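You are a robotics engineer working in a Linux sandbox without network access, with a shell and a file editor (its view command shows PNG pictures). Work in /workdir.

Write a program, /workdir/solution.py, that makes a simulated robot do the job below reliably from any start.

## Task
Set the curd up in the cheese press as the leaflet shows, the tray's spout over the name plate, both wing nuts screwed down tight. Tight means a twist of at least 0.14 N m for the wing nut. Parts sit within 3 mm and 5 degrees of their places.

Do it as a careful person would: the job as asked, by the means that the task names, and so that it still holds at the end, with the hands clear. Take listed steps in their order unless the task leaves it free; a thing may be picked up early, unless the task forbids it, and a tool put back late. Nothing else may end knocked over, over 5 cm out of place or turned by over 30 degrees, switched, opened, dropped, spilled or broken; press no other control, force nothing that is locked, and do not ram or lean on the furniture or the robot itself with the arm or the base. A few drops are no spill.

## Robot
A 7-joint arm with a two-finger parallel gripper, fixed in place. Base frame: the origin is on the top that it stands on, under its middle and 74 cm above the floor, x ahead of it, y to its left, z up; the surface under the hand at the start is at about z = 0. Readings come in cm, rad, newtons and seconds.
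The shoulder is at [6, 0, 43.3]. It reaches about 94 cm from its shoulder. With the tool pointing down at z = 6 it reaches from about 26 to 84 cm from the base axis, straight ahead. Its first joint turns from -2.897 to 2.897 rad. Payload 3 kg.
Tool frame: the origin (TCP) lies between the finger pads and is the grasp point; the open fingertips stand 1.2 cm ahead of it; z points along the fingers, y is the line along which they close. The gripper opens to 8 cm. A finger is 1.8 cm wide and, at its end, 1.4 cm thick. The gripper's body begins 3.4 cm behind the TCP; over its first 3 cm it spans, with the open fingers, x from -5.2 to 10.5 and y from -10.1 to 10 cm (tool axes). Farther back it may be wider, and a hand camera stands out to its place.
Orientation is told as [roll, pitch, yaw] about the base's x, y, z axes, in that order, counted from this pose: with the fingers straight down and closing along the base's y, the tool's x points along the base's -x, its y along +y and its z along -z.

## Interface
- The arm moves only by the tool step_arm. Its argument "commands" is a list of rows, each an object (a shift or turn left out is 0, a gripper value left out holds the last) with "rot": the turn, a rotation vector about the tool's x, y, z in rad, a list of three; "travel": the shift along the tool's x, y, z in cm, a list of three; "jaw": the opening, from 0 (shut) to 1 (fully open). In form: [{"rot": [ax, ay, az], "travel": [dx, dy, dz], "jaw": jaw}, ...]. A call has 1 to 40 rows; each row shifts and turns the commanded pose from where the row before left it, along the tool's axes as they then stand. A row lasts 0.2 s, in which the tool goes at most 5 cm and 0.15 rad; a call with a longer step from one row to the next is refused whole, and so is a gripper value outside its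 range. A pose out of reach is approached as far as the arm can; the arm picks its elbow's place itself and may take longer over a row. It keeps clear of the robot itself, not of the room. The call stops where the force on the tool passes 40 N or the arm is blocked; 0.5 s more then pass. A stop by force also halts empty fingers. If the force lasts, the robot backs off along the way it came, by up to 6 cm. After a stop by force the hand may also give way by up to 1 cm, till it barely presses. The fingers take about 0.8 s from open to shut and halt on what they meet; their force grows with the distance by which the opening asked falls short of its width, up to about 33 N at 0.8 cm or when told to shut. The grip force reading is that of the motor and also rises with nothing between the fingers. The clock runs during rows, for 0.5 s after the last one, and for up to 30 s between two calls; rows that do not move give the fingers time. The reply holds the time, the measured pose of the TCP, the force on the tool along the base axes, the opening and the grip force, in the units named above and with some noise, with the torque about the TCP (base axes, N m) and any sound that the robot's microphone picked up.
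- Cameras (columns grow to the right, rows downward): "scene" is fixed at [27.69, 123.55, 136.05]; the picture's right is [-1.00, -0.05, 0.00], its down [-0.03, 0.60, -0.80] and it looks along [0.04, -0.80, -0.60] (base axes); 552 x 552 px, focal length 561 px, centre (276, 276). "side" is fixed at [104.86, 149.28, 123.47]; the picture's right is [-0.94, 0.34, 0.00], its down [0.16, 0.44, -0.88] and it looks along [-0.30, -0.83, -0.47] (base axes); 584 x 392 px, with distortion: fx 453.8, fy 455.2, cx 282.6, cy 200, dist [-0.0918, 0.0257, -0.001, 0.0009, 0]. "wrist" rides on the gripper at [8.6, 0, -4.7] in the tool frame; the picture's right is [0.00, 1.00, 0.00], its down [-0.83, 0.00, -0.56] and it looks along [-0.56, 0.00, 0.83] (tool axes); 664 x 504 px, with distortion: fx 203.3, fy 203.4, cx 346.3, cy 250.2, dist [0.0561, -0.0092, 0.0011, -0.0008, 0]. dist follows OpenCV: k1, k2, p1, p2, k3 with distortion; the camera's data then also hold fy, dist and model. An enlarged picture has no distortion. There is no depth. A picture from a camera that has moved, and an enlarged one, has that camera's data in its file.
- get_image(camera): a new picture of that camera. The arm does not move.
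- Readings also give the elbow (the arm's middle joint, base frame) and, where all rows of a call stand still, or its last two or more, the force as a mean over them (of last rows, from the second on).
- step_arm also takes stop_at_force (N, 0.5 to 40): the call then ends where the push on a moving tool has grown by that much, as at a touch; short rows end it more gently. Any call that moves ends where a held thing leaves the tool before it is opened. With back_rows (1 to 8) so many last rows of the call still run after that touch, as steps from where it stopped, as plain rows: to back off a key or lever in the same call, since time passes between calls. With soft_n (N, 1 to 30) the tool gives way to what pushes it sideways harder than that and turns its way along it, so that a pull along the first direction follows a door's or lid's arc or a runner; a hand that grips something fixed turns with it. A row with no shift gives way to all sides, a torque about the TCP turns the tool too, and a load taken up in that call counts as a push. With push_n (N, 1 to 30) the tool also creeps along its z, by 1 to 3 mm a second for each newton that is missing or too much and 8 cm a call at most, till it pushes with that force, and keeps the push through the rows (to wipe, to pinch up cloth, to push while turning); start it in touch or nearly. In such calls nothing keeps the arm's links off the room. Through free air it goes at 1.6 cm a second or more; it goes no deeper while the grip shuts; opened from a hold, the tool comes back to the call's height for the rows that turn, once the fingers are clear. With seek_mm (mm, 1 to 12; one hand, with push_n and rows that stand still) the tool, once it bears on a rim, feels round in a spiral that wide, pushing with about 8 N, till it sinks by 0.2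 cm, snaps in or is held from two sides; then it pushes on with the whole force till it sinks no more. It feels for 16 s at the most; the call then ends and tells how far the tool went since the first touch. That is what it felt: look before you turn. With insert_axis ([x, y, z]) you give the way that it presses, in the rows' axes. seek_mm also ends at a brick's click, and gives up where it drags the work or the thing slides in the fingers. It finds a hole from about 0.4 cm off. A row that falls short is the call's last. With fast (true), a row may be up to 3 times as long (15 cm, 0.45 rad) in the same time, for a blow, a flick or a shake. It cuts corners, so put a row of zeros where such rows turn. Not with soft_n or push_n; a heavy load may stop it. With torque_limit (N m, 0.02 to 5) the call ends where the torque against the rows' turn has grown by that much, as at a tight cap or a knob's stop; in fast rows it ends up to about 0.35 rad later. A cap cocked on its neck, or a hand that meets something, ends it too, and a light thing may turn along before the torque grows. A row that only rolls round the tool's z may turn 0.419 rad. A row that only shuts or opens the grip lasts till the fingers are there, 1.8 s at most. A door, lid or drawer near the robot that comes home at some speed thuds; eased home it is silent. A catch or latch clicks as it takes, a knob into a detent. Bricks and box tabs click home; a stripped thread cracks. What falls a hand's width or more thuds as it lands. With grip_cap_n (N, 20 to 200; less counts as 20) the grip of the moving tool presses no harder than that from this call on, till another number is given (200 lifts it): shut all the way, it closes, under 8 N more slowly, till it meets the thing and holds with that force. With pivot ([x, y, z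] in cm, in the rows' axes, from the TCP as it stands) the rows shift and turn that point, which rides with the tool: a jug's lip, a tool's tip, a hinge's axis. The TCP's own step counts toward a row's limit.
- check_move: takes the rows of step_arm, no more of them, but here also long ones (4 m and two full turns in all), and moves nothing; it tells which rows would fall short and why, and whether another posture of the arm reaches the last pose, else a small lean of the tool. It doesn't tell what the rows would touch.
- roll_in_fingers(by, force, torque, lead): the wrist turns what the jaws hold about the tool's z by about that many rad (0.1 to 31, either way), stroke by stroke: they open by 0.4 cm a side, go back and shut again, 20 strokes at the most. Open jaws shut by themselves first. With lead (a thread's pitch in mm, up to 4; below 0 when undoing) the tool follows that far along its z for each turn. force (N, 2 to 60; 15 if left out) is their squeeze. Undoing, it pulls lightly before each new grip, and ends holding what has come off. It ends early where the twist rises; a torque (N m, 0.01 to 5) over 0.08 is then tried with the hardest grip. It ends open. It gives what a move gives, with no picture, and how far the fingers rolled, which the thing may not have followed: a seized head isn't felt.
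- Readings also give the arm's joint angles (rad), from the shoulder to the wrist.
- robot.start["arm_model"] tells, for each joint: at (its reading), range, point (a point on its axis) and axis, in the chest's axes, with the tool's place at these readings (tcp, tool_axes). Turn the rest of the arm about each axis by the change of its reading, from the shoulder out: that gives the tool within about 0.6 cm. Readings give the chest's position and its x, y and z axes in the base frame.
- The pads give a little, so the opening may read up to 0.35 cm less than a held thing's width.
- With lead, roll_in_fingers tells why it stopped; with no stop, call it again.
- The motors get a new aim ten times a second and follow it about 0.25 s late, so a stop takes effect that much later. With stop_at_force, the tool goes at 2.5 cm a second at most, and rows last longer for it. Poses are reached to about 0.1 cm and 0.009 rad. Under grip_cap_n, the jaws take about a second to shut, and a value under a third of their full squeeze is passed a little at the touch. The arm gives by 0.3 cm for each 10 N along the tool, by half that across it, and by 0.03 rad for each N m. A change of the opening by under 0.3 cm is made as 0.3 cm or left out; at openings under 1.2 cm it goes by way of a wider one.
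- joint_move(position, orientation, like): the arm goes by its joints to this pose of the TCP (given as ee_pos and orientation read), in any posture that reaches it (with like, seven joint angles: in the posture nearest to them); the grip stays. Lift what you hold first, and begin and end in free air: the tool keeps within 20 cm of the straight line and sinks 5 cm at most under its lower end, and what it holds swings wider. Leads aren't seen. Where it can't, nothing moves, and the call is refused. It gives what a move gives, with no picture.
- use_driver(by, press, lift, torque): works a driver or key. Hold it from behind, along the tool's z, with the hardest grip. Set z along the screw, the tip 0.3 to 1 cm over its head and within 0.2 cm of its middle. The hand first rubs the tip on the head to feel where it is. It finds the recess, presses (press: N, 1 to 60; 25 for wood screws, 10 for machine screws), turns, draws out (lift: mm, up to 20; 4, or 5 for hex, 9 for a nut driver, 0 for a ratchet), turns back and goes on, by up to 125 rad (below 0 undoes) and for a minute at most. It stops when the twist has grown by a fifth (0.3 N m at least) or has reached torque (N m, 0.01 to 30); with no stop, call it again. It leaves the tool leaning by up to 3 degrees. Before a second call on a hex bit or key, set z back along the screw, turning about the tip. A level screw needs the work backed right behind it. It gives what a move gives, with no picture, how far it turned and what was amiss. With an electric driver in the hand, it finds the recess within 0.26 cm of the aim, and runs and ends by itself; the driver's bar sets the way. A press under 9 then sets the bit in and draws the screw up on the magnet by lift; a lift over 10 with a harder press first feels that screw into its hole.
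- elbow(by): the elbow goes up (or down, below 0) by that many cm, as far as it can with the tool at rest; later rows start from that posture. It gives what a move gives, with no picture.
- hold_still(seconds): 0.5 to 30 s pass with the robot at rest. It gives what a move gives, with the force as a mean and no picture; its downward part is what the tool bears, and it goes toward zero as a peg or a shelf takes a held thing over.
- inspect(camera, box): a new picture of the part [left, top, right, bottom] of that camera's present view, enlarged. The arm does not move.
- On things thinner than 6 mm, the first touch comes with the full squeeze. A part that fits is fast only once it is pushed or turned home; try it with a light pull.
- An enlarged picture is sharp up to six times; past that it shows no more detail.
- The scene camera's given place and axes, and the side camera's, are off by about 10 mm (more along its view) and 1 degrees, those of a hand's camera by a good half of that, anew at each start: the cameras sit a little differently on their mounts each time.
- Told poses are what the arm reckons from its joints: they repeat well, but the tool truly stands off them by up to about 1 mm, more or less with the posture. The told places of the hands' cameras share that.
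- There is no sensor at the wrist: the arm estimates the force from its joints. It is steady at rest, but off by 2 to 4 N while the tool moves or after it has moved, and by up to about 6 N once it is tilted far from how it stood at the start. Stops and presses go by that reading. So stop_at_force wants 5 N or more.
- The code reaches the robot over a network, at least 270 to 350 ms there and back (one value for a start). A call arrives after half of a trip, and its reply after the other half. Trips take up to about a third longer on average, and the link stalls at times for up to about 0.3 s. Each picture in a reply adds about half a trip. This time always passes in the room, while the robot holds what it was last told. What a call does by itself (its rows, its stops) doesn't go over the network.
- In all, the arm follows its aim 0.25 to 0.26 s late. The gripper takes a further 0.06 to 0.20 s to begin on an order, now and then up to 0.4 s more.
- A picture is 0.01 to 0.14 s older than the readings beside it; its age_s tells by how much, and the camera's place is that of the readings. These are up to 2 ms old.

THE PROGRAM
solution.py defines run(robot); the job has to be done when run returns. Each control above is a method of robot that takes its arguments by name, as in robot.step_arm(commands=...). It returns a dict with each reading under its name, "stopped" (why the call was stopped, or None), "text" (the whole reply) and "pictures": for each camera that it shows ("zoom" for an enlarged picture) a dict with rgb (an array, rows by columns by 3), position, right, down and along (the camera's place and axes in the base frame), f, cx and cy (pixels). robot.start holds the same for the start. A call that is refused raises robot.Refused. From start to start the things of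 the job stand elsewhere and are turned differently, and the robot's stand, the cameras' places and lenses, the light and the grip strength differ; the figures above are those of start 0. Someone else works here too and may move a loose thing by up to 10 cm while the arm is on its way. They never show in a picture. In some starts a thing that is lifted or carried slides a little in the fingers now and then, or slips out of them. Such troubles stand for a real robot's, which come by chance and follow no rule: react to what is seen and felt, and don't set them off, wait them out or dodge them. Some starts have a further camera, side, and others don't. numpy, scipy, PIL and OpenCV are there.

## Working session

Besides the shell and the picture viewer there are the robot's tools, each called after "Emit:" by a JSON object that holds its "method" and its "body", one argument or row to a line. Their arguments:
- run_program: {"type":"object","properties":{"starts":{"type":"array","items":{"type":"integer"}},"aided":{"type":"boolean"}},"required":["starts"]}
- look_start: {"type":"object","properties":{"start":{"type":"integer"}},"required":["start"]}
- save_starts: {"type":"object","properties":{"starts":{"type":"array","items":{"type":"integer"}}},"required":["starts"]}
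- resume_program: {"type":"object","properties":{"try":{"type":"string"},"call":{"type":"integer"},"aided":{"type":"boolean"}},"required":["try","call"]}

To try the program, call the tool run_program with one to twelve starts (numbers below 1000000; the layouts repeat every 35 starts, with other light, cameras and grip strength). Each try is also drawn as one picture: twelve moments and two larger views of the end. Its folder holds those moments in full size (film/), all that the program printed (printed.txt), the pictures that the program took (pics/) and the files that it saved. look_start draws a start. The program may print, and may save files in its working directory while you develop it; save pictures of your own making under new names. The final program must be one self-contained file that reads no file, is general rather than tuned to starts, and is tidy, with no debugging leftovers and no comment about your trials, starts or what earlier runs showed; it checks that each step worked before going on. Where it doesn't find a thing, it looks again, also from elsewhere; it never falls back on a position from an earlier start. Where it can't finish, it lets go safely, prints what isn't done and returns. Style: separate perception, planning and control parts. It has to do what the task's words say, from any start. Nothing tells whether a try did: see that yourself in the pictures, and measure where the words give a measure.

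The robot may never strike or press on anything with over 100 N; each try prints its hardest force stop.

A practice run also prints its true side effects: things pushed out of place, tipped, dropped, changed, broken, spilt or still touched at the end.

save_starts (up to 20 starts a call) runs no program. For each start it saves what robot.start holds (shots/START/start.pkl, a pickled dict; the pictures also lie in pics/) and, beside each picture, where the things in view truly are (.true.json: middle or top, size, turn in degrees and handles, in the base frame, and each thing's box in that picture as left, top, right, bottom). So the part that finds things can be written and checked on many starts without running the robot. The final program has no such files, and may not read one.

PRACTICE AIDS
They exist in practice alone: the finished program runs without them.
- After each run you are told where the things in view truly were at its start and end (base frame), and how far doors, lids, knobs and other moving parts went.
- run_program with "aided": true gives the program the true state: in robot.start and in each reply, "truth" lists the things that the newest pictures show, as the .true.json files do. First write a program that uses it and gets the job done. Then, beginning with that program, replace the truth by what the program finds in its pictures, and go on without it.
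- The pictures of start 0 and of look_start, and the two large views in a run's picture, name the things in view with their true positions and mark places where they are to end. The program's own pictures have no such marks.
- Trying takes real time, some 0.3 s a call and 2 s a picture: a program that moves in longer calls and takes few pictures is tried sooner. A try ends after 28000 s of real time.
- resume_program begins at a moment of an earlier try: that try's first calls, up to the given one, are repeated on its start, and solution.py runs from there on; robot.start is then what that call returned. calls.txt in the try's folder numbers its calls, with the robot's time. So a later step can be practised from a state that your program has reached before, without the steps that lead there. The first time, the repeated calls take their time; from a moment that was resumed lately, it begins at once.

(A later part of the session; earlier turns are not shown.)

```bash
cd /workdir; cat src/b_z_kinds.py; cat devhooks.py; cat lg.sh
```

```text
def attitudes(*sets):
    """Rotations from sets of (headings, over how many degrees, tilt about x)."""
    return np.vstack([yaws(count, whole * DEG) @ turn(X * tilt * DEG)
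                      for count, whole, tilt in sets])


@dataclasses.dataclass(eq=False)
class Grip:
    """A way to hold a part: the tool's pose on it, the width held and a cost to rank it by.

    A final grip will do for setting the part into the press; others only for laying it anew.
    The fingers come to the part wider open than it is by a margin.
    """
    tool: Pose
    width: float
    cost: float
    final: bool
    margin: float = 1.3

    @property
    def opening(self):
        return min(self.width + self.margin, FULL_OPENING)

    @property
    def release(self):
        return min(self.width + 1.0, FULL_OPENING)


def grips(point, heading, width, tilts, depths, cost=0.0, final=True, roll=0, margin=1.3):
    """Grips that have a point of the part between the pads, depths ahead of the TCP."""
    return [Grip(Pose(np.array(point) - depth * R[:, 2], R), width,
                 cost + 0.5 * (tilt * DEG) ** 2 + 1.2 * (depth - 0.3) ** 2, final, margin)
            for tilt in tilts for depth in depths
            for R in [tool_axes(heading * DEG, tilt * DEG) @ turn(X * roll * DEG)]]


@dataclasses.dataclass(eq=False)
class Kind:
    """What is known of a sort of part.

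    colours: (mean, spread) of log red over green, log blue over green and log brightness,
        all against the grey board.
    attitudes: how it may lie.
    seat: the height of its underside in the finished press.
    entry: the height at which its guide begins.
    proud: how far over its seat a touch may stop it, once it is in its guide.
    seeks_below: up to how far over its seat it may be pressed to feel for the way in.
    circles: radii by which it shows where its colour does not.
    turns: how many times a turn about its axis gives the same shape; 0 if it is round.
    reversible: its two ends are alike.
    usual_lean: how far (degrees) from upright it is likely to be found.
    settles: the lean (degrees) at which it may be let go on the board.
    drop: how far over its seat it may be let go.
    soft: it takes no hard grip.
    """
    name: str
    shape: Shape
    colours: list
    attitudes: np.ndarray
    grips: list
    seat: float
    entry: float
    proud: float = 0.6
    seeks_below: float = np.inf
    circles: tuple = ()
    turns: int = 0
    reversible: bool = True
    usual_lean: float = 135.0
    settles: float = 0.0
    drop: float = 0.0
    soft: bool = False


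class Part(Body):
    def __init__(self, kind, pose):
        super().__init__(kind.shape, pose)
        self.kind = kind


UPRIGHT, LYING = (1, 360, 0), (16, 180, 90)
LEANING = (UPRIGHT, (8, 360, 11), (12, 360, 22))
ALL_TILTS = range(-90, 91, 15)
STEEL = ((0.03, 0.03, 0.1), (0.09, 0.09, 0.7))
YELLOW = [((0.2, -0.8, 0.1), (0.13, 0.3, 0.7))]
GREEN = [((-0.27, -0.14, 0.0), (0.11, 0.12, 0.6))]
PAPER = [((0.05, -0.03, 0.65), (0.06, 0.07, 0.35))]


def tray_grips():
    wall = 4.86
    places = [(x, wall, 0) for x in (0, -2.4, 2.4)] + [(x, -wall, 0) for x in (-2.6, 2.6)]
    places += [(s * wall, y, 90) for s in SIDES for y in (0, -3.2, 3.2)]
    return [grip for x, y, heading in places for flip in (0, 180)
            for grip in grips((x, y, 1.5), heading + flip, 0.27, (-20, -10, 0, 10, 20),
                              (0.55, 0.75), 0.1 * min(abs(x), abs(y)))]


def crossbar_grips():
    found = []
    for x, margin in itertools.product((0, 1.5, 3, -1.5, -3), (1.3, 0.7)):
        found += grips((x, 0, 0.8), 0, 2.4, (-10, 0, 10, 20), (0.4, 0.65, 0.9),
                       0.1 * x ** 2 + 1.3 - margin, margin=margin)
    for x, side, margin in itertools.product((2, 4, 6, POST_X), SIDES, (1.3, 0.7)):
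        found += grips((side * x, 0, 0.8), 0, 2.8 if x == POST_X else 2.4, (-45, -25, 0, 30, 45),
                       (0.45, 0.7, 0.9), 0.07 * x ** 2 + 1.3 - margin, False, margin=margin)
    for x, roll in itertools.product((0, 2, -2), (-24, -12, 12, 24)):
        found += grips((x, 0, 0.7), 0, 2.65, (0,), (0.5, 0.7, 0.9), abs(roll) / 30, False, roll)
    # Beside the board's edge, one fingertip stays over the board and one goes down to the table.
    for x, side, roll in itertools.product((0, 3, -3, 5.5, -5.5), SIDES, (11.5, 13)):
        found += grips((x, 0, 0.09 + 3.0 * np.sin(roll * DEG)), 0, 2.45, (0,), (FINGERTIP_Z,),
                       0.07 * x ** 2 + roll / 6, False, side * roll, 0.7)
    return found


def washer_grips():
    """From above; where that is cramped, slanted or with a corner of each fingertip."""
    found = grips((0, 0, 0.25), 0, 2.4, (-10, 0, 10), (0.45, 0.65, 0.85, 1.05))
    for side, tilt, aside in itertools.product(SIDES, (5, 10, 14, 17, 20, 25, 30, 45), (-0.6, 0, 0.6)):
        R = tool_axes(0, side * tilt * DEG)
        level = 0.08 + (0.65 + aside) * np.sin(tilt * DEG)
        if level < 0.3:
            tool = Pose(level * Z - R @ (side * aside, 0, FINGERTIP_Z), R)
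            found += [Grip(tool, 2.4, 2.3 - margin + abs(aside) + tilt / 30 + 4 * level, False, margin)
                      for margin in (1.3, 0.7)]
    return found


def wing_nut_grips():
    by_wings = [grip for skew in (0, -7, 7)
                for grip in grips((0, 0, 1.55), 90 + skew, 4.2, range(-165, 166, 5),
                                  (0.25, 0.45, 0.65), abs(skew) / 30, final=False)]
    end_to_end = [grip for spin in range(-30, 31, 10) for side in SIDES
                  for grip in grips((0, 0, 0.8), spin, 1.6, (0,), (0.52, 0.65, 0.8),
                                    (spin / 30) ** 2, False, side * 90, 1.7)]
    return grips((0, 0, 0.7), 0, 1.65, (-10, 0, 10), (0.7, 0.85)) + by_wings + end_to_end


TRAY_KIND = Kind(
    "tray", TRAY, [STEEL], attitudes((72, 360, 0)), tray_grips(),
    seat=3.7, entry=4.11, proud=0.35, circles=(3.8, 4.2), turns=1, reversible=False)
CURD_KIND = Kind(
    "curd", CURD, [((0.06, -0.12, 0.7), (0.05, 0.06, 0.3))], attitudes(*LEANING, LYING),
    grips((0, 0, 3.0), 0, 5.8, ALL_TILTS, (0.3,))
    + grips((0, 0, 3.6), 0, 5.8, ALL_TILTS, (0.3,), 0.8),
    seat=4.1, entry=4.4, proud=0.7, seeks_below=0.0, usual_lean=40, settles=15, soft=True)
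MOULD_KIND = Kind(
    "mould", MOULD, [((0.05, -0.01, 0.5), (0.07, 0.06, 0.35))], attitudes(*LEANING, LYING),
    grips((0, 0, 5.0), 0, 7.39, ALL_TILTS, (0.3,))
    + grips((0, 0, 5.7), 0, 7.39, ALL_TILTS, (0.3,), 0.2),
    seat=4.1, entry=8.9, proud=0.25, seeks_below=1.0, usual_lean=40, settles=15)
FOLLOWER_KIND = Kind(
    "follower", FOLLOWER, [((0.27, -0.31, 0.12), (0.07, 0.08, 0.3))],
    attitudes(*LEANING, (16, 360, 137)),
    grips((0, 0, 2.1), 0, 1.6, range(-30, 31, 10), (0.4, 0.6, 0.8))
    + grips((0, 0, 0.55), 0, 6.16, range(-180, 180, 15), (0.0, 0.6), 0.5, final=False),
    seat=8.9, entry=10.7, reversible=False, usual_lean=40, settles=60, drop=0.5)
BLOCK_KIND = Kind(
    "block", BLOCK, [((0.27, -0.14, -0.5), (0.07, 0.08, 0.3))], attitudes(*LEANING, LYING),
    grips((0, 0, 1.9), 0, 3.79, ALL_TILTS, (0.3, 0.6))
    + grips((0, 0, 1.4), 0, 3.79, ALL_TILTS, (0.3,), 0.1),
    seat=9.9, entry=12.1, settles=20, drop=1.0)
CROSSBAR_KIND = Kind(
    "crossbar", CROSSBAR,
    [((-0.27, -0.12, -0.1), (0.1, 0.08, 0.4)), ((-0.06, -0.02, 0.55), (0.05, 0.06, 0.25))],
    attitudes((60, 180, 0), (120, 360, 28)), crossbar_grips(),
    seat=12.7, entry=POST_TOP, seeks_below=4.0, turns=2, settles=20)
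SPRING_KIND = Kind(
    "spring", SPRING, [((0.95, -0.17, -0.6), (0.3, 0.15, 0.6))], attitudes(UPRIGHT, LYING),
    grips((0, 0, 1.9), 0, 1.6, ALL_TILTS, (0.3, 0.55, 0.75))
    + grips((0, 0, 1.4), 0, 1.6, ALL_TILTS, (0.3, 0.55, 0.75), 0.1),
    seat=14.1, entry=POST_TOP, settles=12, drop=1.0)
WASHER_KIND = Kind(
    "washer", WASHER, [STEEL], attitudes(UPRIGHT), washer_grips(),
    seat=16.9, entry=POST_TOP, circles=(0.5, 1.2), drop=0.5)
NUT_KIND = Kind(
    "wing nut", WING_NUT, [((0.28, -0.85, -0.35), (0.1, 0.22, 0.6))],
    attitudes((12, 180, 0), (12, 180, 180), (24, 360, 90), (24, 360, 65), (24, 360, 115)),
    wing_nut_grips(),
    seat=POST_TOP - 0.2, entry=POST_TOP, proud=0.45, turns=2, reversible=False, settles=24)

Step = collections.namedtuple("Step", "kind side")
LEAFLET_STEPS = (
    [Step(kind, 0) for kind in (TRAY_KIND, CURD_KIND, MOULD_KIND, FOLLOWER_KIND, BLOCK_KIND,
                                CROSSBAR_KIND)]
    + [Step(kind, side) for kind in (SPRING_KIND, WASHER_KIND, NUT_KIND) for side in SIDES])
NUT_STEPS = LEAFLET_STEPS[-2:]


# ---- development hooks (not in the final build)
import pickle as _pk, time as _tm, os as _os, traceback as _tb
from PIL import Image as _Im, ImageDraw as _Dr
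cv2.setNumThreads(1)
np.set_printoptions(precision=2, suppress=True, linewidth=200)
_D = dict(n=0, calls=0, t=0.0, k=0)
_print = print
def print(*a):
    with open('log.txt', 'a') as f: _print(f"[{_D['calls']}|{_D['t']:.0f}]", *a, file=f)
class _Spy:
    def __init__(s, r): s.r = r; s.start = r.start; s.Refused = r.Refused
    def __getattr__(s, n):
        f = getattr(s.r, n)
        def g(**k):
            _D['calls'] += 1
            try: r = f(**k)
            except s.Refused as e: print('     REFUSED', n, str(e)[:160], np.round(k.get('position', 0), 1), _D.get('q'), np.array(k.get('like', 0))); raise
            if n == 'joint_move' and np.abs(np.array(r['joint angles']) - k['like']).max() > .35: print('     UNLIKE', np.array(k['like']), np.array(r['joint angles']), r['ee_pos'])
            _D['t'] = r.get('time', _D['t'])
            if r.get('stopped'): print('     STOP', r['stopped'].split(';')[0].replace('stopped in ', '').replace('the force on the tool changed by as much as was asked', 'F')[:90], r.get('ee_pos'), r.get('contact_force'))
            if 'joint angles' in r: _D['q'] = np.array(r['joint angles'])
            _D['text'] = r.get('text', '')
            if 'gripper_force' in r: _D['gf'] = r['gripper_force']
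            if r.get('sound') or r.get('sounds') or 'heard' in r.get('text', ''): print('     SOUND', [l for l in r['text'].split('\n') if 'sound' in l or 'heard' in l])
            if n == 'check_move' and 'short' in r['text']: print('     check', r['text'][:200])
            return r
        return g
def _ov(view, bodies, label, screens=()):
    im = np.ascontiguousarray((255 * np.clip(view.rgb / 255., 0, 1) ** .75).astype(np.uint8))
    for b, c in zip(bodies, [(255, 0, 255), (0, 255, 255)] * 9):
        (P,), T, (vis,) = b.shape.edges(b.pose.local([view.eye.p])); W = b.pose(P[vis])
        for u in view.project(W[view.shows(W, screens)]): cv2.circle(im, (int(u[0] * 16), int(u[1] * 16)), 18, c, -1, cv2.LINE_AA, 4)
    cv2.putText(im, f"{_D['calls']} {label}", (5, 28), 0, .9, (255, 255, 0), 2); _D['k'] += 1
    _Im.fromarray(im).save(f"ov_{_D['calls']:04d}_{_D['k'] % 10}_{label.split()[0]}.jpg", quality=85)
def _dump(name, **k):
    def enc(v):
        if isinstance(v, View): return ('View', {a: enc(b) for a, b in v.__dict__.items() if a not in ('screens', 'rgb')}, cv2.imencode('.png', v.rgb)[1], v.opening)
        if isinstance(v, Part): return ('Part', v.kind.name, v.pose.p, v.pose.R)
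        if isinstance(v, Body): return ('Body', [n for n, s in globals().items() if s is v.shape][0], v.pose.p, v.pose.R)
        if isinstance(v, Pose): return ('Pose', v.p, v.R)
        if isinstance(v, list): return [enc(x) for x in v]
        return v
    _pk.dump({a: enc(b) for a, b in k.items()}, open(name, 'wb'))
def _dec(v):
    if isinstance(v, list): return [_dec(x) for x in v]
    if isinstance(v, tuple) and v and isinstance(v[0], str):
        if v[0] == 'Pose': return Pose(*v[1:])
        if v[0] == 'Part': return Part([s.kind for s in LEAFLET_STEPS if s.kind.name == v[1]][0], Pose(*v[2:]))
        if v[0] == 'Body': return Body(globals()[v[1]], Pose(*v[2:]))
        if v[0] == 'View':
            w = View.__new__(View); w.__dict__.update({a: _dec(b) for a, b in v[1].items()}); w.rgb = cv2.imdecode(v[2], 1)
            w.screens = [Body(hand_shape(round(v[3], 1)), w.tool)]; return w
    return v
def _state(job):
    S = job.scene
    return dict(press=S.press, board=S.board, leaflets=S.leaflets, cloth=cv2.imencode('.png', np.uint8(S.cloth.heights * 20))[1], centre=S.cloth.centre, loose=S.loose,
                seated=[[LEAFLET_STEPS.index(s), p] for s, p in S.seated.items()], mount=job.arm.mount, grey=job.grey)
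def _scene(d):
    S = Scene(d['press']); S.board, S.leaflets, S.loose = d['board'], d['leaflets'], d['loose']; S.cloth = Relief(d['centre']); S.cloth.heights[:] = cv2.imdecode(d['cloth'], 0) / 20
    S.seated = {LEAFLET_STEPS[i]: p for i, p in d['seated']}; S.update(); return S
def _load(f): return {a: _dec(b) for a, b in _pk.load(open(f, 'rb')).items()}
def _desc(job, p):
    B = job.scene.press.pose; return f"{p.kind.name} at {B.local(p.middle)} axis {B.R.T @ p.pose.axis}"
def _wrap(owner, name):
    def deco(f):
        old = owner[name] if isinstance(owner, dict) else getattr(owner, name)
        new = lambda *a, **k: f(old, *a, **k)
        owner.__setitem__(name, new) if isinstance(owner, dict) else setattr(owner, name, new)
    return deco
@_wrap(View, '__init__')
def _(old, s, pic, tcp, opening, *a): s.opening = opening; old(s, pic, tcp, opening, *a)
@_wrap(Rover, 'look')
def _(old, s, *a, **k): v = old(s, *a, **k); _D['views'] = _D.get('views', [])[-5:] + [v]; return v
@_wrap(Rover, 'survey')
def _(old, s, *a, **k):
    old(s, *a, **k); print('SURVEY', [f"{p.kind.name[:3]}{s.scene.press.pose.local(p.middle)[:2].round()}" for p in s.scene.loose])
    _dump(f"survey_{_D['calls']}.pkl", views=_D['views'], **_state(s))
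@_wrap(Rover, 'measure_press')
def _(old, s):
    old(s); P = s.scene.press; print('press', P.pose.p, round(rotvec(P.pose.R)[2] / DEG, 2), round(support(P, _D['views'][-2:], s.scene.stack, .4), 2))
@_wrap(Rover, 'examine')
def _(old, s, rough):
    try: p, views = old(s, rough)
    except Setback:
        _dump(f"exam_{_D['calls']}.pkl", views=_D['views'][-3:], part=rough, **_state(s)); _ov(_D['views'][-1], [rough], 'notfound'); raise
    _dump(f"exam_{_D['calls']}.pkl", views=views, part=p, **_state(s))
    print(' exam', _desc(s, p), [round(float(likeness(p, [v], s.scene.screens)), 2) for v in views]); _ov(views[-1], [p], 'exam'); return p, views
@_wrap(Planner, 'transfer')
def _(old, s, part, step, *a):
    t = _tm.process_time(); r = old(s, part, step, *a)
    if r.pick: print(f"  plan seat={r.to_seat} {r.pick.cost:.1f}+{r.put.cost:.1f} tilt {angle(r.pick.tool.axis, -Z) / DEG:.0f}>{angle(r.put.tool.axis, -Z) / DEG:.0f} lean {angle(r.put.part.axis, Z) / DEG:.0f} grip {r.pick.grip.tool.p} w {r.pick.grip.width:.1f} cpu {_tm.process_time() - t:.0f}")
    return r
@_wrap(globals(), 'in_hand')
def _(old, e, view):
    sc, p = old(e, view); d = p.pose.twist_from(e.pose); T = view.tool.R.T
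    print(f"  hand {sc:.2f} d {T @ (p.middle - e.middle)} rot {(T @ d[3:] / DEG).round(1)} w {view.opening}"); _ov(view, [p], 'hand')
    _dump(f"hand_{_D['calls']}.pkl", view=view, expected=e, part=p); return sc, p
@_wrap(Handler, 'sight_seat')
def _(old, s, step):
    a = seat_of(step, s.scene.press); g = s.guide_for(step)[0]; r = old(s, step); print('  seat shift', r.p - a.p)
    _dump(f"seat_{_D['calls']}.pkl", view=_D['views'][-1], guide=g, held=s.held, **_state(s))
    if g.shape is not PRESS: _ov(_D['views'][-1], [g.placed(Pose(np.r_[r.p[:2], g.pose.p[2]], g.pose.R))], 'guide')
    return r
@_wrap(Handler, 'lower')
def _(old, s, tool, entry, drop):
    r = old(s, tool, entry, drop); print('  lower', r, s.arm.tool.p - tool.p, 'drop', round(drop, 2), 'F', s.arm.force); return r
@_wrap(Handler, 'look_at_seat')
def _(old, s, step, R):
    sc, p, views = old(s, step, R); _ov(views[-1], [p], 'seated', s.scene.screens); _dump(f"check_{_D['calls']}.pkl", views=views, part=p, **_state(s))
    print(f"  seat check {step.kind.name}: {sc:.2f} off {p.pose.p - seat_of(step, s.scene.press).p} tilt {angle(p.pose.axis, Z) / DEG:.1f}", 'ok' if sits_in_place(step, p, s.scene.press) else 'BAD'); return sc, p, views
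@_wrap(Handler, 'close_on')
def _(old, s, kind, w):
    r = old(s, kind, w)
    if kind.soft or not r: print('  close', r, w, s.arm.width, s.arm.grip_force)
    return r
@_wrap(Arm, 'seek_down')
def _(old, s):
    a = s.tool.p; old(s); print('  SEEK', s.tool.p - a, _D['text'].split('\n')[0][:200])
@_wrap(Screwer, 'start_thread')
def _(old, s):
    z = s.arm.tool.p[2]; r = old(s); print('  thread', r, round(s.arm.tool.p[2] - z, 2), s.arm.force, s.arm.torque); return r
@_wrap(Screwer, 'measure_nut')
def _(old, s, step):
    a = s.nut_on(step)
    try: old(s, step)
    finally: _dump(f"nut_{_D['calls']}.pkl", views=_D['views'][-2:], part=a, **_state(s))
    b = s.nut_on(step); print(f"  nut {step.side} z {b.pose.p[2]:.2f} d {b.pose.p - a.pose.p} dyaw {((heading(b.pose.R) - heading(a.pose.R)) / DEG + 90) % 180 - 90:.0f} sup {support(b, _D['views'][-2:], (), .4):.2f} q {s.arm.joints}"); _ov(_D['views'][-1], [b], 'nut')
@_wrap(Screwer, 'stroke')
def _(old, s, step, pace):
    _D['loaded'] = []; r = old(s, step, pace)
    if r or len(_D['loaded']) > 2: print(f"   stroke {step.side} z {s.nut_on(step).pose.p[2]:.2f} {r} left {s.stroke_left(s.nut_on(step)) / DEG:.0f} T/w/gf {' '.join(_D['loaded'])}")
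    return r
@_wrap(Arm, 'roll')
def _(old, s, *a, **k):
    r = old(s, *a, **k); _D.setdefault('loaded', []).append(f"{s.torque[2]}/{s.width}/{_D['gf']}"); return r
@_wrap(Arm, 'follow')
def _(old, s, poses, *a, **k):
    q = s.joints; r = old(s, poses, *a, **k)
    if not r and len(poses) > 1 and not k and s.miss(poses[-1]) > 0.5:
        i = int(np.argmin([s.miss(p) for p in poses])); print(f'   SHORT {i}/{len(poses)} at', s.tool.p, 'miss', round(s.miss(poses[i]), 1), 'q', q, '>', s.joints, 'goal', poses[-1].p, [l for l in _D['text'].split('\n') if 'short' in l][:1])
    return r
@_wrap(Planner, 'route')
def _(old, s, a, b, *k):
    if _D.get('goal') is b: print('   REROUTE at', a[0].p, a[1], 'to', b[0].p, b[1], 'miss', round(a[0].apart_from(b[0]), 1))
    _D['goal'] = b; return old(s, a, b, *k)
@_wrap(Handler, 'pick_up')
def _(old, s, kind, pick, views):
    try: return old(s, kind, pick, views)
    except Setback:
        _dump(f"pick_{_D['calls']}.pkl", view=_D['views'][-1], views=list(views), part=Part(kind, pick.part), **_state(s)); raise
@_wrap(Job, 'carry_out')
def _(old, s, step, tight=False):
    if step not in s.scene.seated or tight: _dump(f"state_{_D['calls']}.pkl", **_state(s)); print('STEP', step.kind.name, step.side, 'tight' * tight, f'cpu {_tm.process_time():.0f}')
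    old(s, step, tight)
@_wrap(Job, 'prepare')
def _(old, s):
    if not RESUME: return old(s)
    d = _load(RESUME); s.scene = _scene(d); s.planner = Planner(s.kinematics, s.scene); s.arm.mount, s.grey = d['mount'], d['grey']
@_wrap(globals(), 'run')
def _(old, robot):
    r = _Spy(robot)
    if RESUME:
        _D['calls'] = int(RESUME.split('_')[-1][:-4]); f = _os.path.dirname(RESUME) + '/start.pkl'
        st = _pk.load(open(f if _os.path.exists(f) else '/workdir/shots/%d/start.pkl' % (int(RESUME.split('start')[1].split('/')[0]) % 35), 'rb'))
        r.start = {**st, **robot.start, 'pictures': st['pictures'], 'chest position': st['chest position'], 'chest axes': st['chest axes']}
    _pk.dump({**r.start, 'pictures': {'wrist': r.start['pictures']['wrist']}}, open('start.pkl', 'wb'))
    try: old(r)
    except Exception as e: print(_tb.format_exc()[-1200:]); _print(repr(e))
    print('END cpu', round(_tm.process_time()))
#!/bin/bash
# lg.sh run [from] [to] : compact log
awk -v a=${2:-0} -v b=${3:-99999} '{split($1,x,/[\[|]/); if (x[2]>=a && x[2]<=b) print}' runs/$1/log.txt | sed 's/  */ /g; s/\[ /[/g; s/|[0-9]*\]/]/' | cut -c1-${W:-150}
```

```bash
cd /workdir; grep -n "STEP" runs/044_start72/log.txt | tail -3; W=170 ./lg.sh 044_start72 600 | head -90; ls runs/044_start72 | grep -v "^ov_\|hand_\|seat_\|check_" | tr '\n' ' '
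```

```text
88:[377|688] STEP washer 1  cpu 88
96:[414|745] STEP wing nut -1  cpu 93
113:[529|967] STEP wing nut 1  cpu 107
[601] Setback with the wing nut: the wing nut is not where it was noted
[607] press [49.81 1.8 -0.04] -135.08 0.68
[611] seat check wing nut: 0.04 off [-0.08 0.02 0.09] tilt 1.1 ok
[625] SURVEY []
[625] Setback with the wing nut: none is in sight
[631] press [49.84 1.76 -0.04] -135.06 0.64
[635] seat check wing nut: 0.04 off [0.1 -0.06 -0.02] tilt 1.5 ok
[647] SURVEY ['win[12. 29.]']
[657] Setback with the wing nut: the wing nut is not where it was noted
[663] press [49.83 1.79 -0.04] -135.07 0.67
[667] seat check wing nut: 0.04 off [-0.02 -0.08 0.01] tilt 1.1 ok
[680] SURVEY ['win[34. -7.]']
[688] exam wing nut at [34.49 -7.04 1.92] axis [0.04 -1. -0.09] [0.41, 0.42]
[688] plan seat=False 4.0+1.1 tilt 5>6 lean 95 grip [-0.08 -0.64 1.44] w 4.2 cpu 1
[691] REROUTE at [20.41 -17.85 6.44] [-0.94 0.53 0. 3.01 -0.06 -0.32 -3.28] to [20. -17.4 6.46] [-0.9 0.53 -0.05 3.01 -0.15 -0.31 -3.21] miss 0.6
[694] REROUTE at [20.35 -17.88 6.46] [-0.87 0.53 -0.1 3. -0.22 -0.32 -3.15] to [20. -17.4 6.46] [-0.9 0.53 -0.05 3.01 -0.15 -0.31 -3.21] miss 0.6
[697] Setback with the wing nut: the arm fell short of a pose
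[706] press [49.86 1.71 -0.08] -134.98 0.6
[710] seat check wing nut: 0.04 off [-0.25 -0.05 -0.41] tilt 1.0 ok
[724] SURVEY ['win[35. -7.]']
[731] exam wing nut at [34.33 -7.19 1.97] axis [0.1 -0.99 -0.09] [0.64, 0.47]
[731] plan seat=False 2.3+0.1 tilt 25>25 lean 95 grip [-1.05 0.69 0.83] w 3.5 cpu 2
[741] close False 3.4549509432627232 1.89 32.3
[743] Setback with the wing nut: the fingers did not close on the wing nut as they should
[749] press [49.83 1.76 -0.05] -135.05 0.74
[753] seat check wing nut: 0.04 off [0.04 0.09 -0.09] tilt 0.6 ok
[765] SURVEY ['win[34. -7.]']
[773] Setback with the wing nut: the wing nut is not where it was noted
[780] press [49.86 1.74 -0.04] -135.08 0.64
[784] seat check wing nut: 0.03 off [-0.06 0.06 -0.09] tilt 1.6 ok
[796] SURVEY ['win[9. 28.]']
[805] Setback with the wing nut: the wing nut is not where it was noted
[811] press [49.83 1.77 -0.05] -135.09 0.69
[815] seat check wing nut: 0.04 off [0.06 -0.02 0.01] tilt 1.9 ok
[829] SURVEY ['win[19. 34.]']
[836] Setback with the wing nut: the wing nut is not where it was noted
[845] press [49.87 1.76 -0.07] -135.0 0.67
[849] seat check wing nut: 0.04 off [0.08 -0.01 -0.16] tilt 0.4 ok
[861] SURVEY ['win[-7. 1.]']
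[867] Setback with the wing nut: the wing nut is not where it was noted
[873] press [49.85 1.78 -0.08] -135.12 0.72
[877] seat check wing nut: 0.04 off [0.06 -0.12 0.1 ] tilt 1.5 ok
[889] SURVEY ['win[34. -7.]']
[897] Setback with the wing nut: the wing nut is not where it was noted
[904] press [49.86 1.76 -0.04] -135.11 0.62
[908] seat check wing nut: 0.04 off [0.06 0. 0.01] tilt 0.7 ok
[922] SURVEY ['win[8. 21.]']
[926] Setback with the wing nut: the wing nut is not where it was noted
[932] press [49.85 1.74 -0.02] -135.17 0.63
[936] seat check wing nut: 0.04 off [-0.22 0.07 -0.56] tilt 0.4 ok
[948] SURVEY ['win[25. 31.]']
[954] Setback with the wing nut: the wing nut is not where it was noted
[954] Stopped, as the wing nut gave too many setbacks. Not done: seat a wing nut, tighten a wing nut, tighten a wing nut.
[957] END cpu 294
calls.txt exam_101.pkl exam_128.pkl exam_163.pkl exam_197.pkl exam_235.pkl exam_273.pkl exam_29.pkl exam_310.pkl exam_347.pkl exam_382.pkl exam_421.pkl exam_450.pkl exam_536.pkl exam_567.pkl exam_601.pkl exam_657.pkl exam_67.pkl exam_688.pkl exam_731.pkl exam_773.pkl exam_805.pkl exam_836.pkl exam_867.pkl exam_897.pkl exam_926.pkl exam_954.pkl film film.png log.txt nut_484.pkl nut_506.pkl nut_527.pkl pick_105.pkl pick_697.pkl pick_743.pkl pics printed.txt solution.py start.pkl state_158.pkl state_193.pkl state_231.pkl state_25.pkl state_267.pkl state_304.pkl state_341.pkl state_377.pkl state_414.pkl state_529.pkl state_61.pkl state_95.pkl survey_123.pkl survey_21.pkl survey_559.pkl survey_591.pkl survey_625.pkl survey_647.pkl survey_680.pkl survey_724.pkl survey_765.pkl survey_796.pkl survey_829.pkl survey_861.pkl survey_889.pkl survey_922.pkl survey_948.pkl 
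```

```bash
cd /workdir; W=170 ./lg.sh 044_start80 225 420 | head -70; ls runs/044_start80 | grep -v "^ov_\|hand_\|seat_\|check_" | tr '\n' ' '
```

```text
[226] exam crossbar at [2.09 -13.45 1.96] axis [0. 0. 1.] [0.44, 0.59]
[226] plan seat=True 0.9+0.2 tilt 0>0 lean 0 grip [0. 0. 1.7] w 2.4 cpu 1
[237] hand 0.47 d [0.01 -0.01 0.49] rot [0.1 -0.2 0. ] w 2.37
[242] hand 0.51 d [-0.02 0.03 -0.11] rot [-0.6 0.7 0.1] w 2.37
[242] seat shift [-0.31 -0.03 0. ]
[250] hand 0.52 d [-0.01 -0. -0.03] rot [-0.1 0.4 -0. ] w 2.39
[251] STOP row 5: F [33.87, 36.31, 18.51] [2.9, -0.3, -0.4]
[252] STOP row 2: F [33.87, 36.31, 18.52] [3.2, -0.8, -1.0]
[253] SEEK [0.09 -0.03 -0.32] time: 497.6
[254] STOP row 2: F [33.97, 36.27, 18.2] [-2.6, 3.4, -2.6]
[255] STOP row 2: it sank and bears again, or is held from two sides [33.77, 36.25, 18.2] [0.6, -0.1, -2.5]
[255] SEEK [-0.2 -0.02 0. ] time: 512.0
[255] lower False [0.09 -0.16 3.46] drop 0.0 F [0.6 -0.1 -2.5]
[256] STOP row 4: the held thing left the tool [33.8, 36.23, 21.23] [-0.2, -0.5, 0.9]
[259] Setback with the crossbar: the part has slipped from the fingers
[265] press [33.77 36.48 -0.03] -88.62 0.47
[269] seat check crossbar: 0.22 off [0.08 0.06 1.26] tilt 1.3 BAD
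[281] SURVEY ['cro[-3. 6.]', 'spr[12. 13.]', 'spr[22. 5.]', 'was[17. 1.]', 'was[24. 1.]', 'win[-11. -9.]', 'win[35. -8.]']
[287] Setback with the crossbar: the crossbar is not where it was noted
[293] press [33.77 36.52 -0.04] -88.69 0.52
[297] seat check crossbar: 0.12 off [0.11 -0.08 -0.01] tilt 1.1 ok
[309] SURVEY ['cro[-1. 6.]', 'spr[12. 13.]', 'spr[22. 6.]', 'was[17. 1.]', 'was[24. 1.]', 'win[-11. -9.]']
[315] Setback with the crossbar: the crossbar is not where it was noted
[321] press [33.76 36.51 -0.04] -88.8 0.5
[325] seat check crossbar: 0.20 off [0.06 0.06 1.14] tilt 0.8 BAD
[340] SURVEY ['cro[2. 6.]', 'spr[12. 13.]', 'spr[22. 6.]', 'was[24. 1.]', 'was[17. 1.]', 'win[-11. -9.]', 'win[35. -8.]']
[346] Setback with the crossbar: the crossbar is not where it was noted
[358] press [33.72 36.48 -0.05] -88.69 0.44
[362] seat check crossbar: 0.13 off [-0.11 0.06 1.25] tilt 0.4 BAD
[374] SURVEY ['cro[8. 2.]', 'spr[12. 13.]', 'spr[22. 6.]', 'was[17. 1.]', 'was[24. 1.]', 'win[-11. -9.]', 'win[8. 21.]']
[376] Setback with the crossbar: the crossbar is not where it was noted
[382] press [33.73 36.52 -0.07] -88.74 0.54
[386] seat check crossbar: 0.10 off [-0.04 0.01 1.24] tilt 0.7 BAD
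[399] SURVEY ['cro[-2. -6.]', 'spr[12. 13.]', 'spr[22. 6.]', 'was[24. 1.]', 'was[17. 1.]', 'win[-11. -9.]', 'win[8. 21.]']
[405] Setback with the crossbar: the crossbar is not where it was noted
[417] press [33.7 36.46 0. ] -88.69 0.5
calls.txt exam_123.pkl exam_156.pkl exam_192.pkl exam_226.pkl exam_287.pkl exam_29.pkl exam_315.pkl exam_346.pkl exam_376.pkl exam_405.pkl exam_442.pkl exam_467.pkl exam_495.pkl exam_524.pkl exam_548.pkl exam_572.pkl exam_603.pkl exam_633.pkl exam_65.pkl exam_92.pkl film film.png log.txt pick_69.pkl pics printed.txt solution.py start.pkl state_117.pkl state_150.pkl state_188.pkl state_222.pkl state_25.pkl state_59.pkl survey_21.pkl survey_281.pkl survey_309.pkl survey_340.pkl survey_374.pkl survey_399.pkl survey_436.pkl survey_465.pkl survey_489.pkl survey_520.pkl survey_546.pkl survey_566.pkl survey_597.pkl survey_627.pkl survey_88.pkl 
```

```bash
cd /workdir; cat mont.py; cat dl.py; cat t20.py; ls runs/044_start72/ov_0[5-9]* | tr '\n' ' '; W=170 ./lg.sh 044_start72 525 601; ls runs/044_start80/ov_02[3-9]*; ls runs/044_start80/film
```

```text
import sys,glob
from PIL import Image, ImageDraw
def mont(ims,out='/tmp/a.png',cols=3,w=None,labels=None):
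    ims=[Image.open(i).convert('RGB') if isinstance(i,str) else Image.fromarray(i) for i in ims]
    if w:
        ims=[i.resize((w,int(i.height*w/i.width)),Image.LANCZOS) for i in ims]
    cw=max(i.width for i in ims); ch=max(i.height for i in ims)
    W=Image.new('RGB',(cols*cw,ch*((len(ims)+cols-1)//cols)))
    for k,i in enumerate(ims):
        W.paste(i,(cw*(k%cols),ch*(k//cols)))
        if labels: ImageDraw.Draw(W).text((cw*(k%cols)+3,ch*(k//cols)+3),str(labels[k]),fill=(255,255,0))
    W.save(out)
if __name__=='__main__':
    fs=sorted(sum([glob.glob(a) for a in sys.argv[3:]],[]))
    mont(fs,cols=int(sys.argv[1]),w=int(sys.argv[2]) or None,labels=[f.split('/')[-1] for f in fs])
# offline: full source + dev loaders
import sys,glob,time,pickle,json,os
for f in sorted(glob.glob('/workdir/src/[a-z]_*.py')): exec(compile(open(f).read(),f,'exec'))
_h=open('/workdir/devhooks.py').read(); _p=print
exec(_h[:_h.index('@_wrap(View')]); print=_p
_d=open('/workdir/dv.py').read(); exec(_d[_d.index('from mont'):])
exec(open('/workdir/dl.py').read())
for f in ('survey_21','survey_533','survey_570'):
    d=_load(f'runs/038_start97/{f}.pkl'); S=_scene(d); views=d['views']; B=S.press.pose
    spots=sorted((sp for v in views for sp in sightings(NUT_KIND,v,S)),key=lambda s:-s[0])
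    print(f); tried=[]
    for st,pl in spots:
        if any(np.linalg.norm((pl-p)[:2])<.7 for p in tried): continue
        tried.append(pl); sc,p=locate(NUT_KIND,pl,views,S.ground,S.screens)
        print(f'  {st:.2f} {B.local(pl)[:2].round()} {sc:.2f} cloth {S.cloth.under(pl):.1f}')
runs/044_start72/ov_0506_8_nut.jpg runs/044_start72/ov_0527_9_nut.jpg runs/044_start72/ov_0536_0_notfound.jpg runs/044_start72/ov_0546_1_seated.jpg runs/044_start72/ov_0567_2_notfound.jpg runs/044_start72/ov_0579_3_seated.jpg runs/044_start72/ov_0601_4_notfound.jpg runs/044_start72/ov_0611_5_seated.jpg runs/044_start72/ov_0635_6_seated.jpg runs/044_start72/ov_0657_7_notfound.jpg runs/044_start72/ov_0667_8_seated.jpg runs/044_start72/ov_0688_9_exam.jpg runs/044_start72/ov_0710_0_seated.jpg runs/044_start72/ov_0731_1_exam.jpg runs/044_start72/ov_0753_2_seated.jpg runs/044_start72/ov_0773_3_notfound.jpg runs/044_start72/ov_0784_4_seated.jpg runs/044_start72/ov_0805_5_notfound.jpg runs/044_start72/ov_0815_6_seated.jpg runs/044_start72/ov_0836_7_notfound.jpg runs/044_start72/ov_0849_8_seated.jpg runs/044_start72/ov_0867_9_notfound.jpg runs/044_start72/ov_0877_0_seated.jpg runs/044_start72/ov_0897_1_notfound.jpg runs/044_start72/ov_0908_2_seated.jpg runs/044_start72/ov_0926_3_notfound.jpg runs/044_start72/ov_0936_4_seated.jpg runs/044_start72/ov_0954_5_notfound.jpg [527] nut -1 z 17.57 d [0.02 0. -0.02] dyaw -0 sup 0.80 q [-0.46 0.37 0.57 2.36 -0.42 0.51 -2.33]
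[529] STEP wing nut 1 cpu 107
[536] Setback with the wing nut: the wing nut is not where it was noted
[539] UNLIKE [0.03 -0. -0. 2.6 0. 0.55 -1.59] [-0.41 -0.01 0.44 2.6 -0.01 0.55 -1.57] [49.88, 1.2, 25.72]
[542] press [49.86 1.75 -0.05] -135.03 0.71
[546] seat check wing nut: 0.04 off [0. -0.01 -0.51] tilt 0.8 ok
[559] SURVEY ['win[8. 22.]']
[567] Setback with the wing nut: the wing nut is not where it was noted
[575] press [49.88 1.74 -0.04] -135.11 0.64
[579] seat check wing nut: 0.03 off [-0.26 0.07 -0.61] tilt 2.3 ok
[591] SURVEY ['win[9. 30.]']
[601] Setback with the wing nut: the wing nut is not where it was noted
runs/044_start80/ov_0237_6_hand.jpg
runs/044_start80/ov_0242_7_hand.jpg
runs/044_start80/ov_0242_8_guide.jpg
runs/044_start80/ov_0250_9_hand.jpg
runs/044_start80/ov_0269_0_seated.jpg
runs/044_start80/ov_0287_1_notfound.jpg
runs/044_start80/ov_0297_2_seated.jpg
00_0s.png
01_46s.png
02_95s.png
03_138s.png
04_204s.png
05_326s.png
06_452s.png
07_713s.png
08_840s.png
09_993s.png
10_1228s.png
11_1373s.png
```

```bash
cd /workdir; python3 mont.py 3 520 runs/044_start72/ov_0536* runs/044_start72/ov_0567* runs/044_start72/ov_0601* runs/044_start72/ov_0688* runs/044_start72/ov_0731* runs/044_start72/ov_0773* runs/044_start72/ov_0897* runs/044_start80/ov_0269* runs/044_start80/ov_0287*
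```

```text
(no output)
```

View /tmp/a.png

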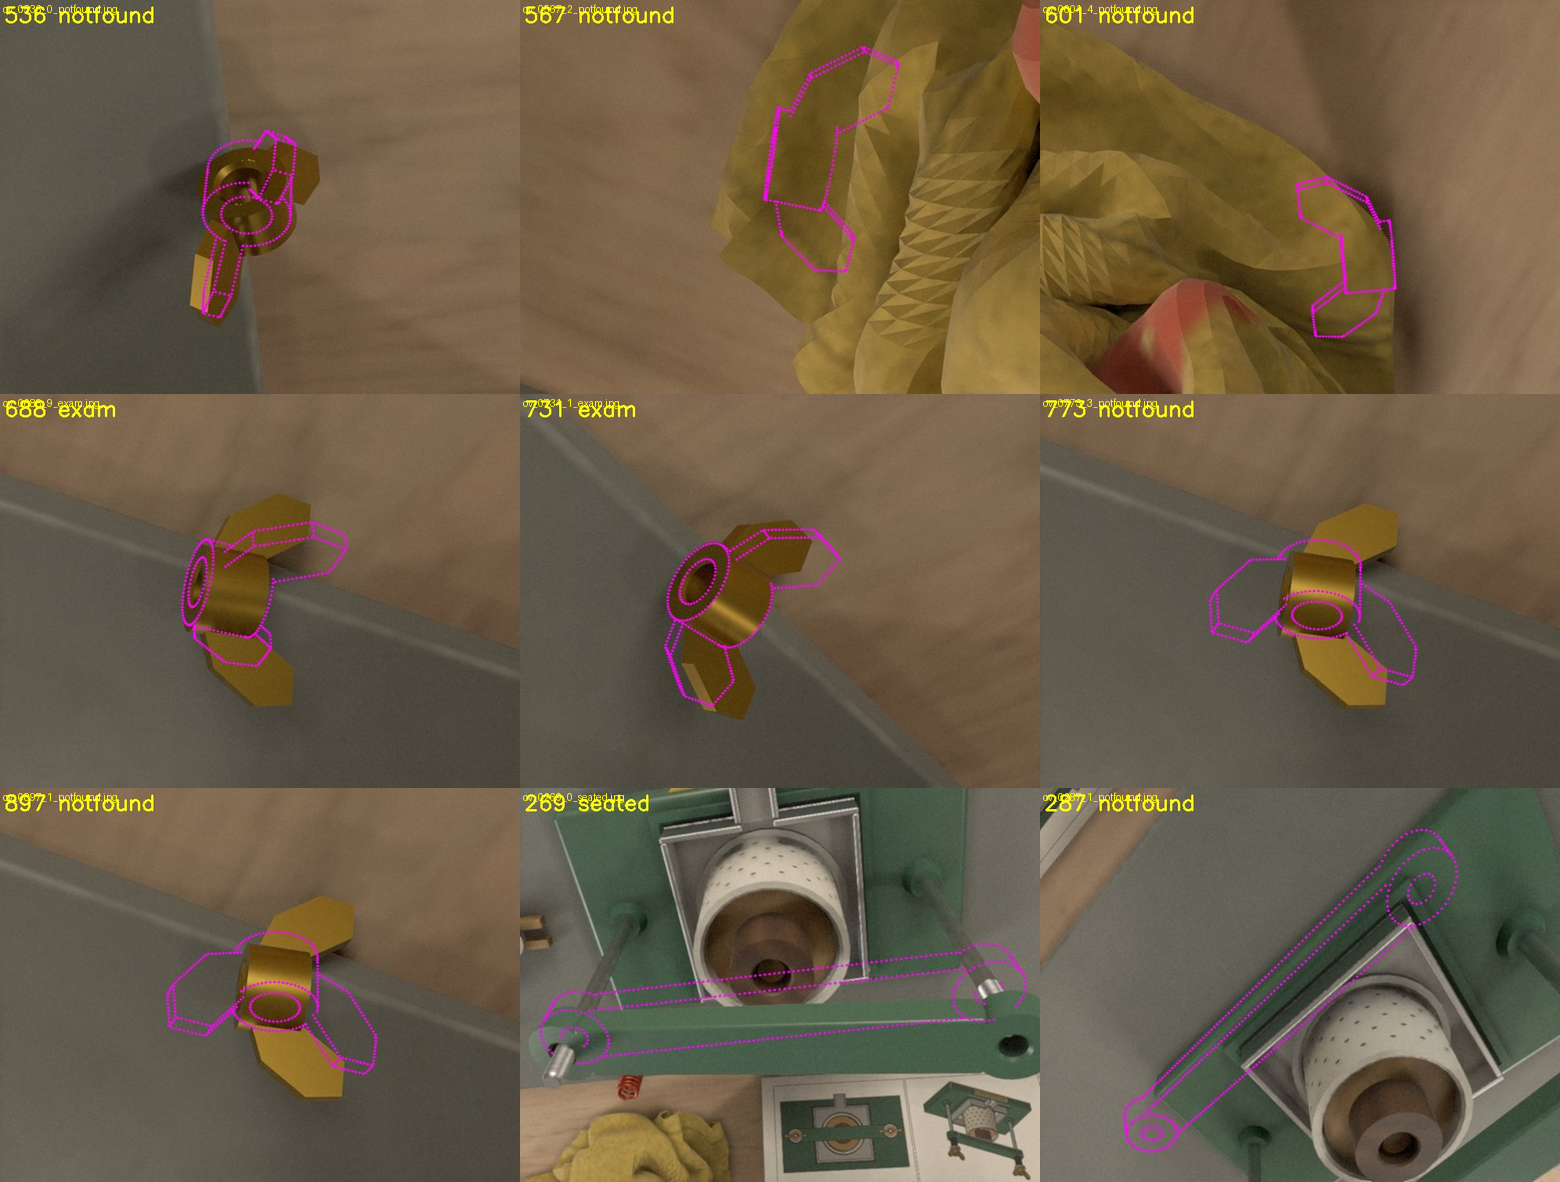

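```bash
cd /workdir; python3 mont.py 2 760 runs/044_start80/ov_0237* runs/044_start80/ov_0242* runs/044_start80/ov_0250*; sed -n 236,262p runs/044_start80/calls.txt | cut -c1-220; W=170 ./lg.sh 044_start80 0 225 | grep -v "hand\|STOP" | head -50
```

```text
236 456.1 s step_arm
237 456.4 s inspect
238 458.5 s joint_move
239 460.1 s joint_move
240 464.6 s joint_move
241 465.6 s joint_move
242 465.9 s inspect
243 468.2 s step_arm
244 469.8 s step_arm
245 470.8 s step_arm
246 471.8 s step_arm
247 472.8 s step_arm
248 473.8 s step_arm
249 476.4 s step_arm
250 476.7 s inspect
251 479.1 s step_arm
252 480.4 s step_arm
253 497.6 s step_arm
254 498.8 s step_arm
255 512.0 s step_arm
256 513.4 s step_arm
257 515.7 s hold_still
258 517.1 s step_arm
259 519.4 s hold_still
260 521.0 s step_arm
261 522.0 s step_arm
262 523.4 s joint_move
[21] SURVEY ['tra[-20. 7.]', 'cur[-32. 2.]', 'mou[-22. -6.]', 'fol[-37. -8.]', 'blo[26. 13.]', 'cro[2. -14.]', 'spr[22. 6.]', 'spr[12. 13.]', 'was[17. 1.]', 'was[24. 1.]'
[25] press [33.96 36.43 0.03] -90.25 0.65
[25] STEP tray 0 cpu 19
[29] exam tray at [-20.06 6.65 2.27] axis [0. 0. 1.] [0.51, 0.48]
[29] plan seat=True 0.5+0.5 tilt 10>10 lean 0 grip [-4.86 3.3 2.04] w 0.3 cpu 1
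[46] seat shift [-0.02 0.07 0. ]
[52] lower True [0.04 0.04 -0.02] drop 0.0 F [-0.8 -0.8 1.1]
[59] seat check tray: 0.74 off [0.1 -0.09 -0.09] tilt 0.7 ok
[59] STEP curd 0 cpu 26
[65] exam curd at [-31.77 2.44 3.61] axis [0. 0. 1.] [0.79, 0.87]
[65] plan seat=True 0.1+0.3 tilt 0>0 lean 0 grip [0. 0. 3.3] w 5.8 cpu 0
[76] press [33.99 36.46 -0.05] -90.25 0.57
[88] SURVEY ['cur[-25. 2.]', 'mou[-22. -6.]', 'fol[-37. -8.]', 'blo[27. 13.]', 'cro[2. -14.]', 'spr[12. 13.]', 'spr[22. 6.]', 'was[24. 1.]', 'was[17. 1.]', 'win[-11. -10.
[92] exam curd at [-25.34 1.98 3.66] axis [0. 0. 1.] [0.75, 0.82]
[92] plan seat=True 0.1+0.3 tilt 0>0 lean 0 grip [0. 0. 3.3] w 5.8 cpu 0
[100] close True 5.8 4.76 1.9
[107] seat shift [0.02 0.01 0. ]
[109] seat shift [0.01 -0. 0. ]
[111] lower True [0.07 0.02 0.06] drop 0.0 F [-0.1 1.6 1.7]
[117] seat check curd: 0.82 off [-0.13 -0.17 0.02] tilt 0.2 ok
[117] STEP mould 0 cpu 45
[123] exam mould at [-22.18 -6.3 4.53] axis [0. 0. 1.] [0.76, 0.76]
[123] plan seat=True 0.1+0.2 tilt 0>0 lean 0 grip [0. 0. 5.3] w 7.4 cpu 0
[139] seat shift [-0.03 -0.01 0. ]
[144] lower True [-0.09 -0.05 0.02] drop 0.0 F [-1. 0.8 -1.2]
[150] seat check mould: 0.65 off [-0.05 -0.01 -0.02] tilt 0.0 ok
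[150] STEP follower 0 cpu 50
[156] exam follower at [-37.57 -8.04 1.62] axis [0. 0. 1.] [0.86, 0.3]
[156] plan seat=True 0.1+1.1 tilt 10>10 lean 0 grip [0.07 0. 2.49] w 1.6 cpu 2
[174] seat shift [-0.02 0.03 0. ]
[182] lower True [0.01 -0.05 -0. ] drop 0.0 F [-0.2 -0.7 -1.4]
[188] seat check follower: 0.82 off [-0.06 -0.05 -0.03] tilt 0.2 ok
[188] STEP block 0 cpu 57
[192] exam block at [26.48 13.14 2.61] axis [0. 0. 1.] [0.74, 0.72]
[192] plan seat=True 0.2+0.2 tilt 0>0 lean 0 grip [0. 0. 2.5] w 3.8 cpu 1
[208] seat shift [-0.01 -0.03 0. ]
[216] lower True [0.03 0.05 -0.04] drop 0.0 F [0. 0.8 1.6]
[222] seat check block: 0.77 off [-0.02 -0.01 -0.08] tilt 0.2 ok
[222] STEP crossbar 0 cpu 63
```

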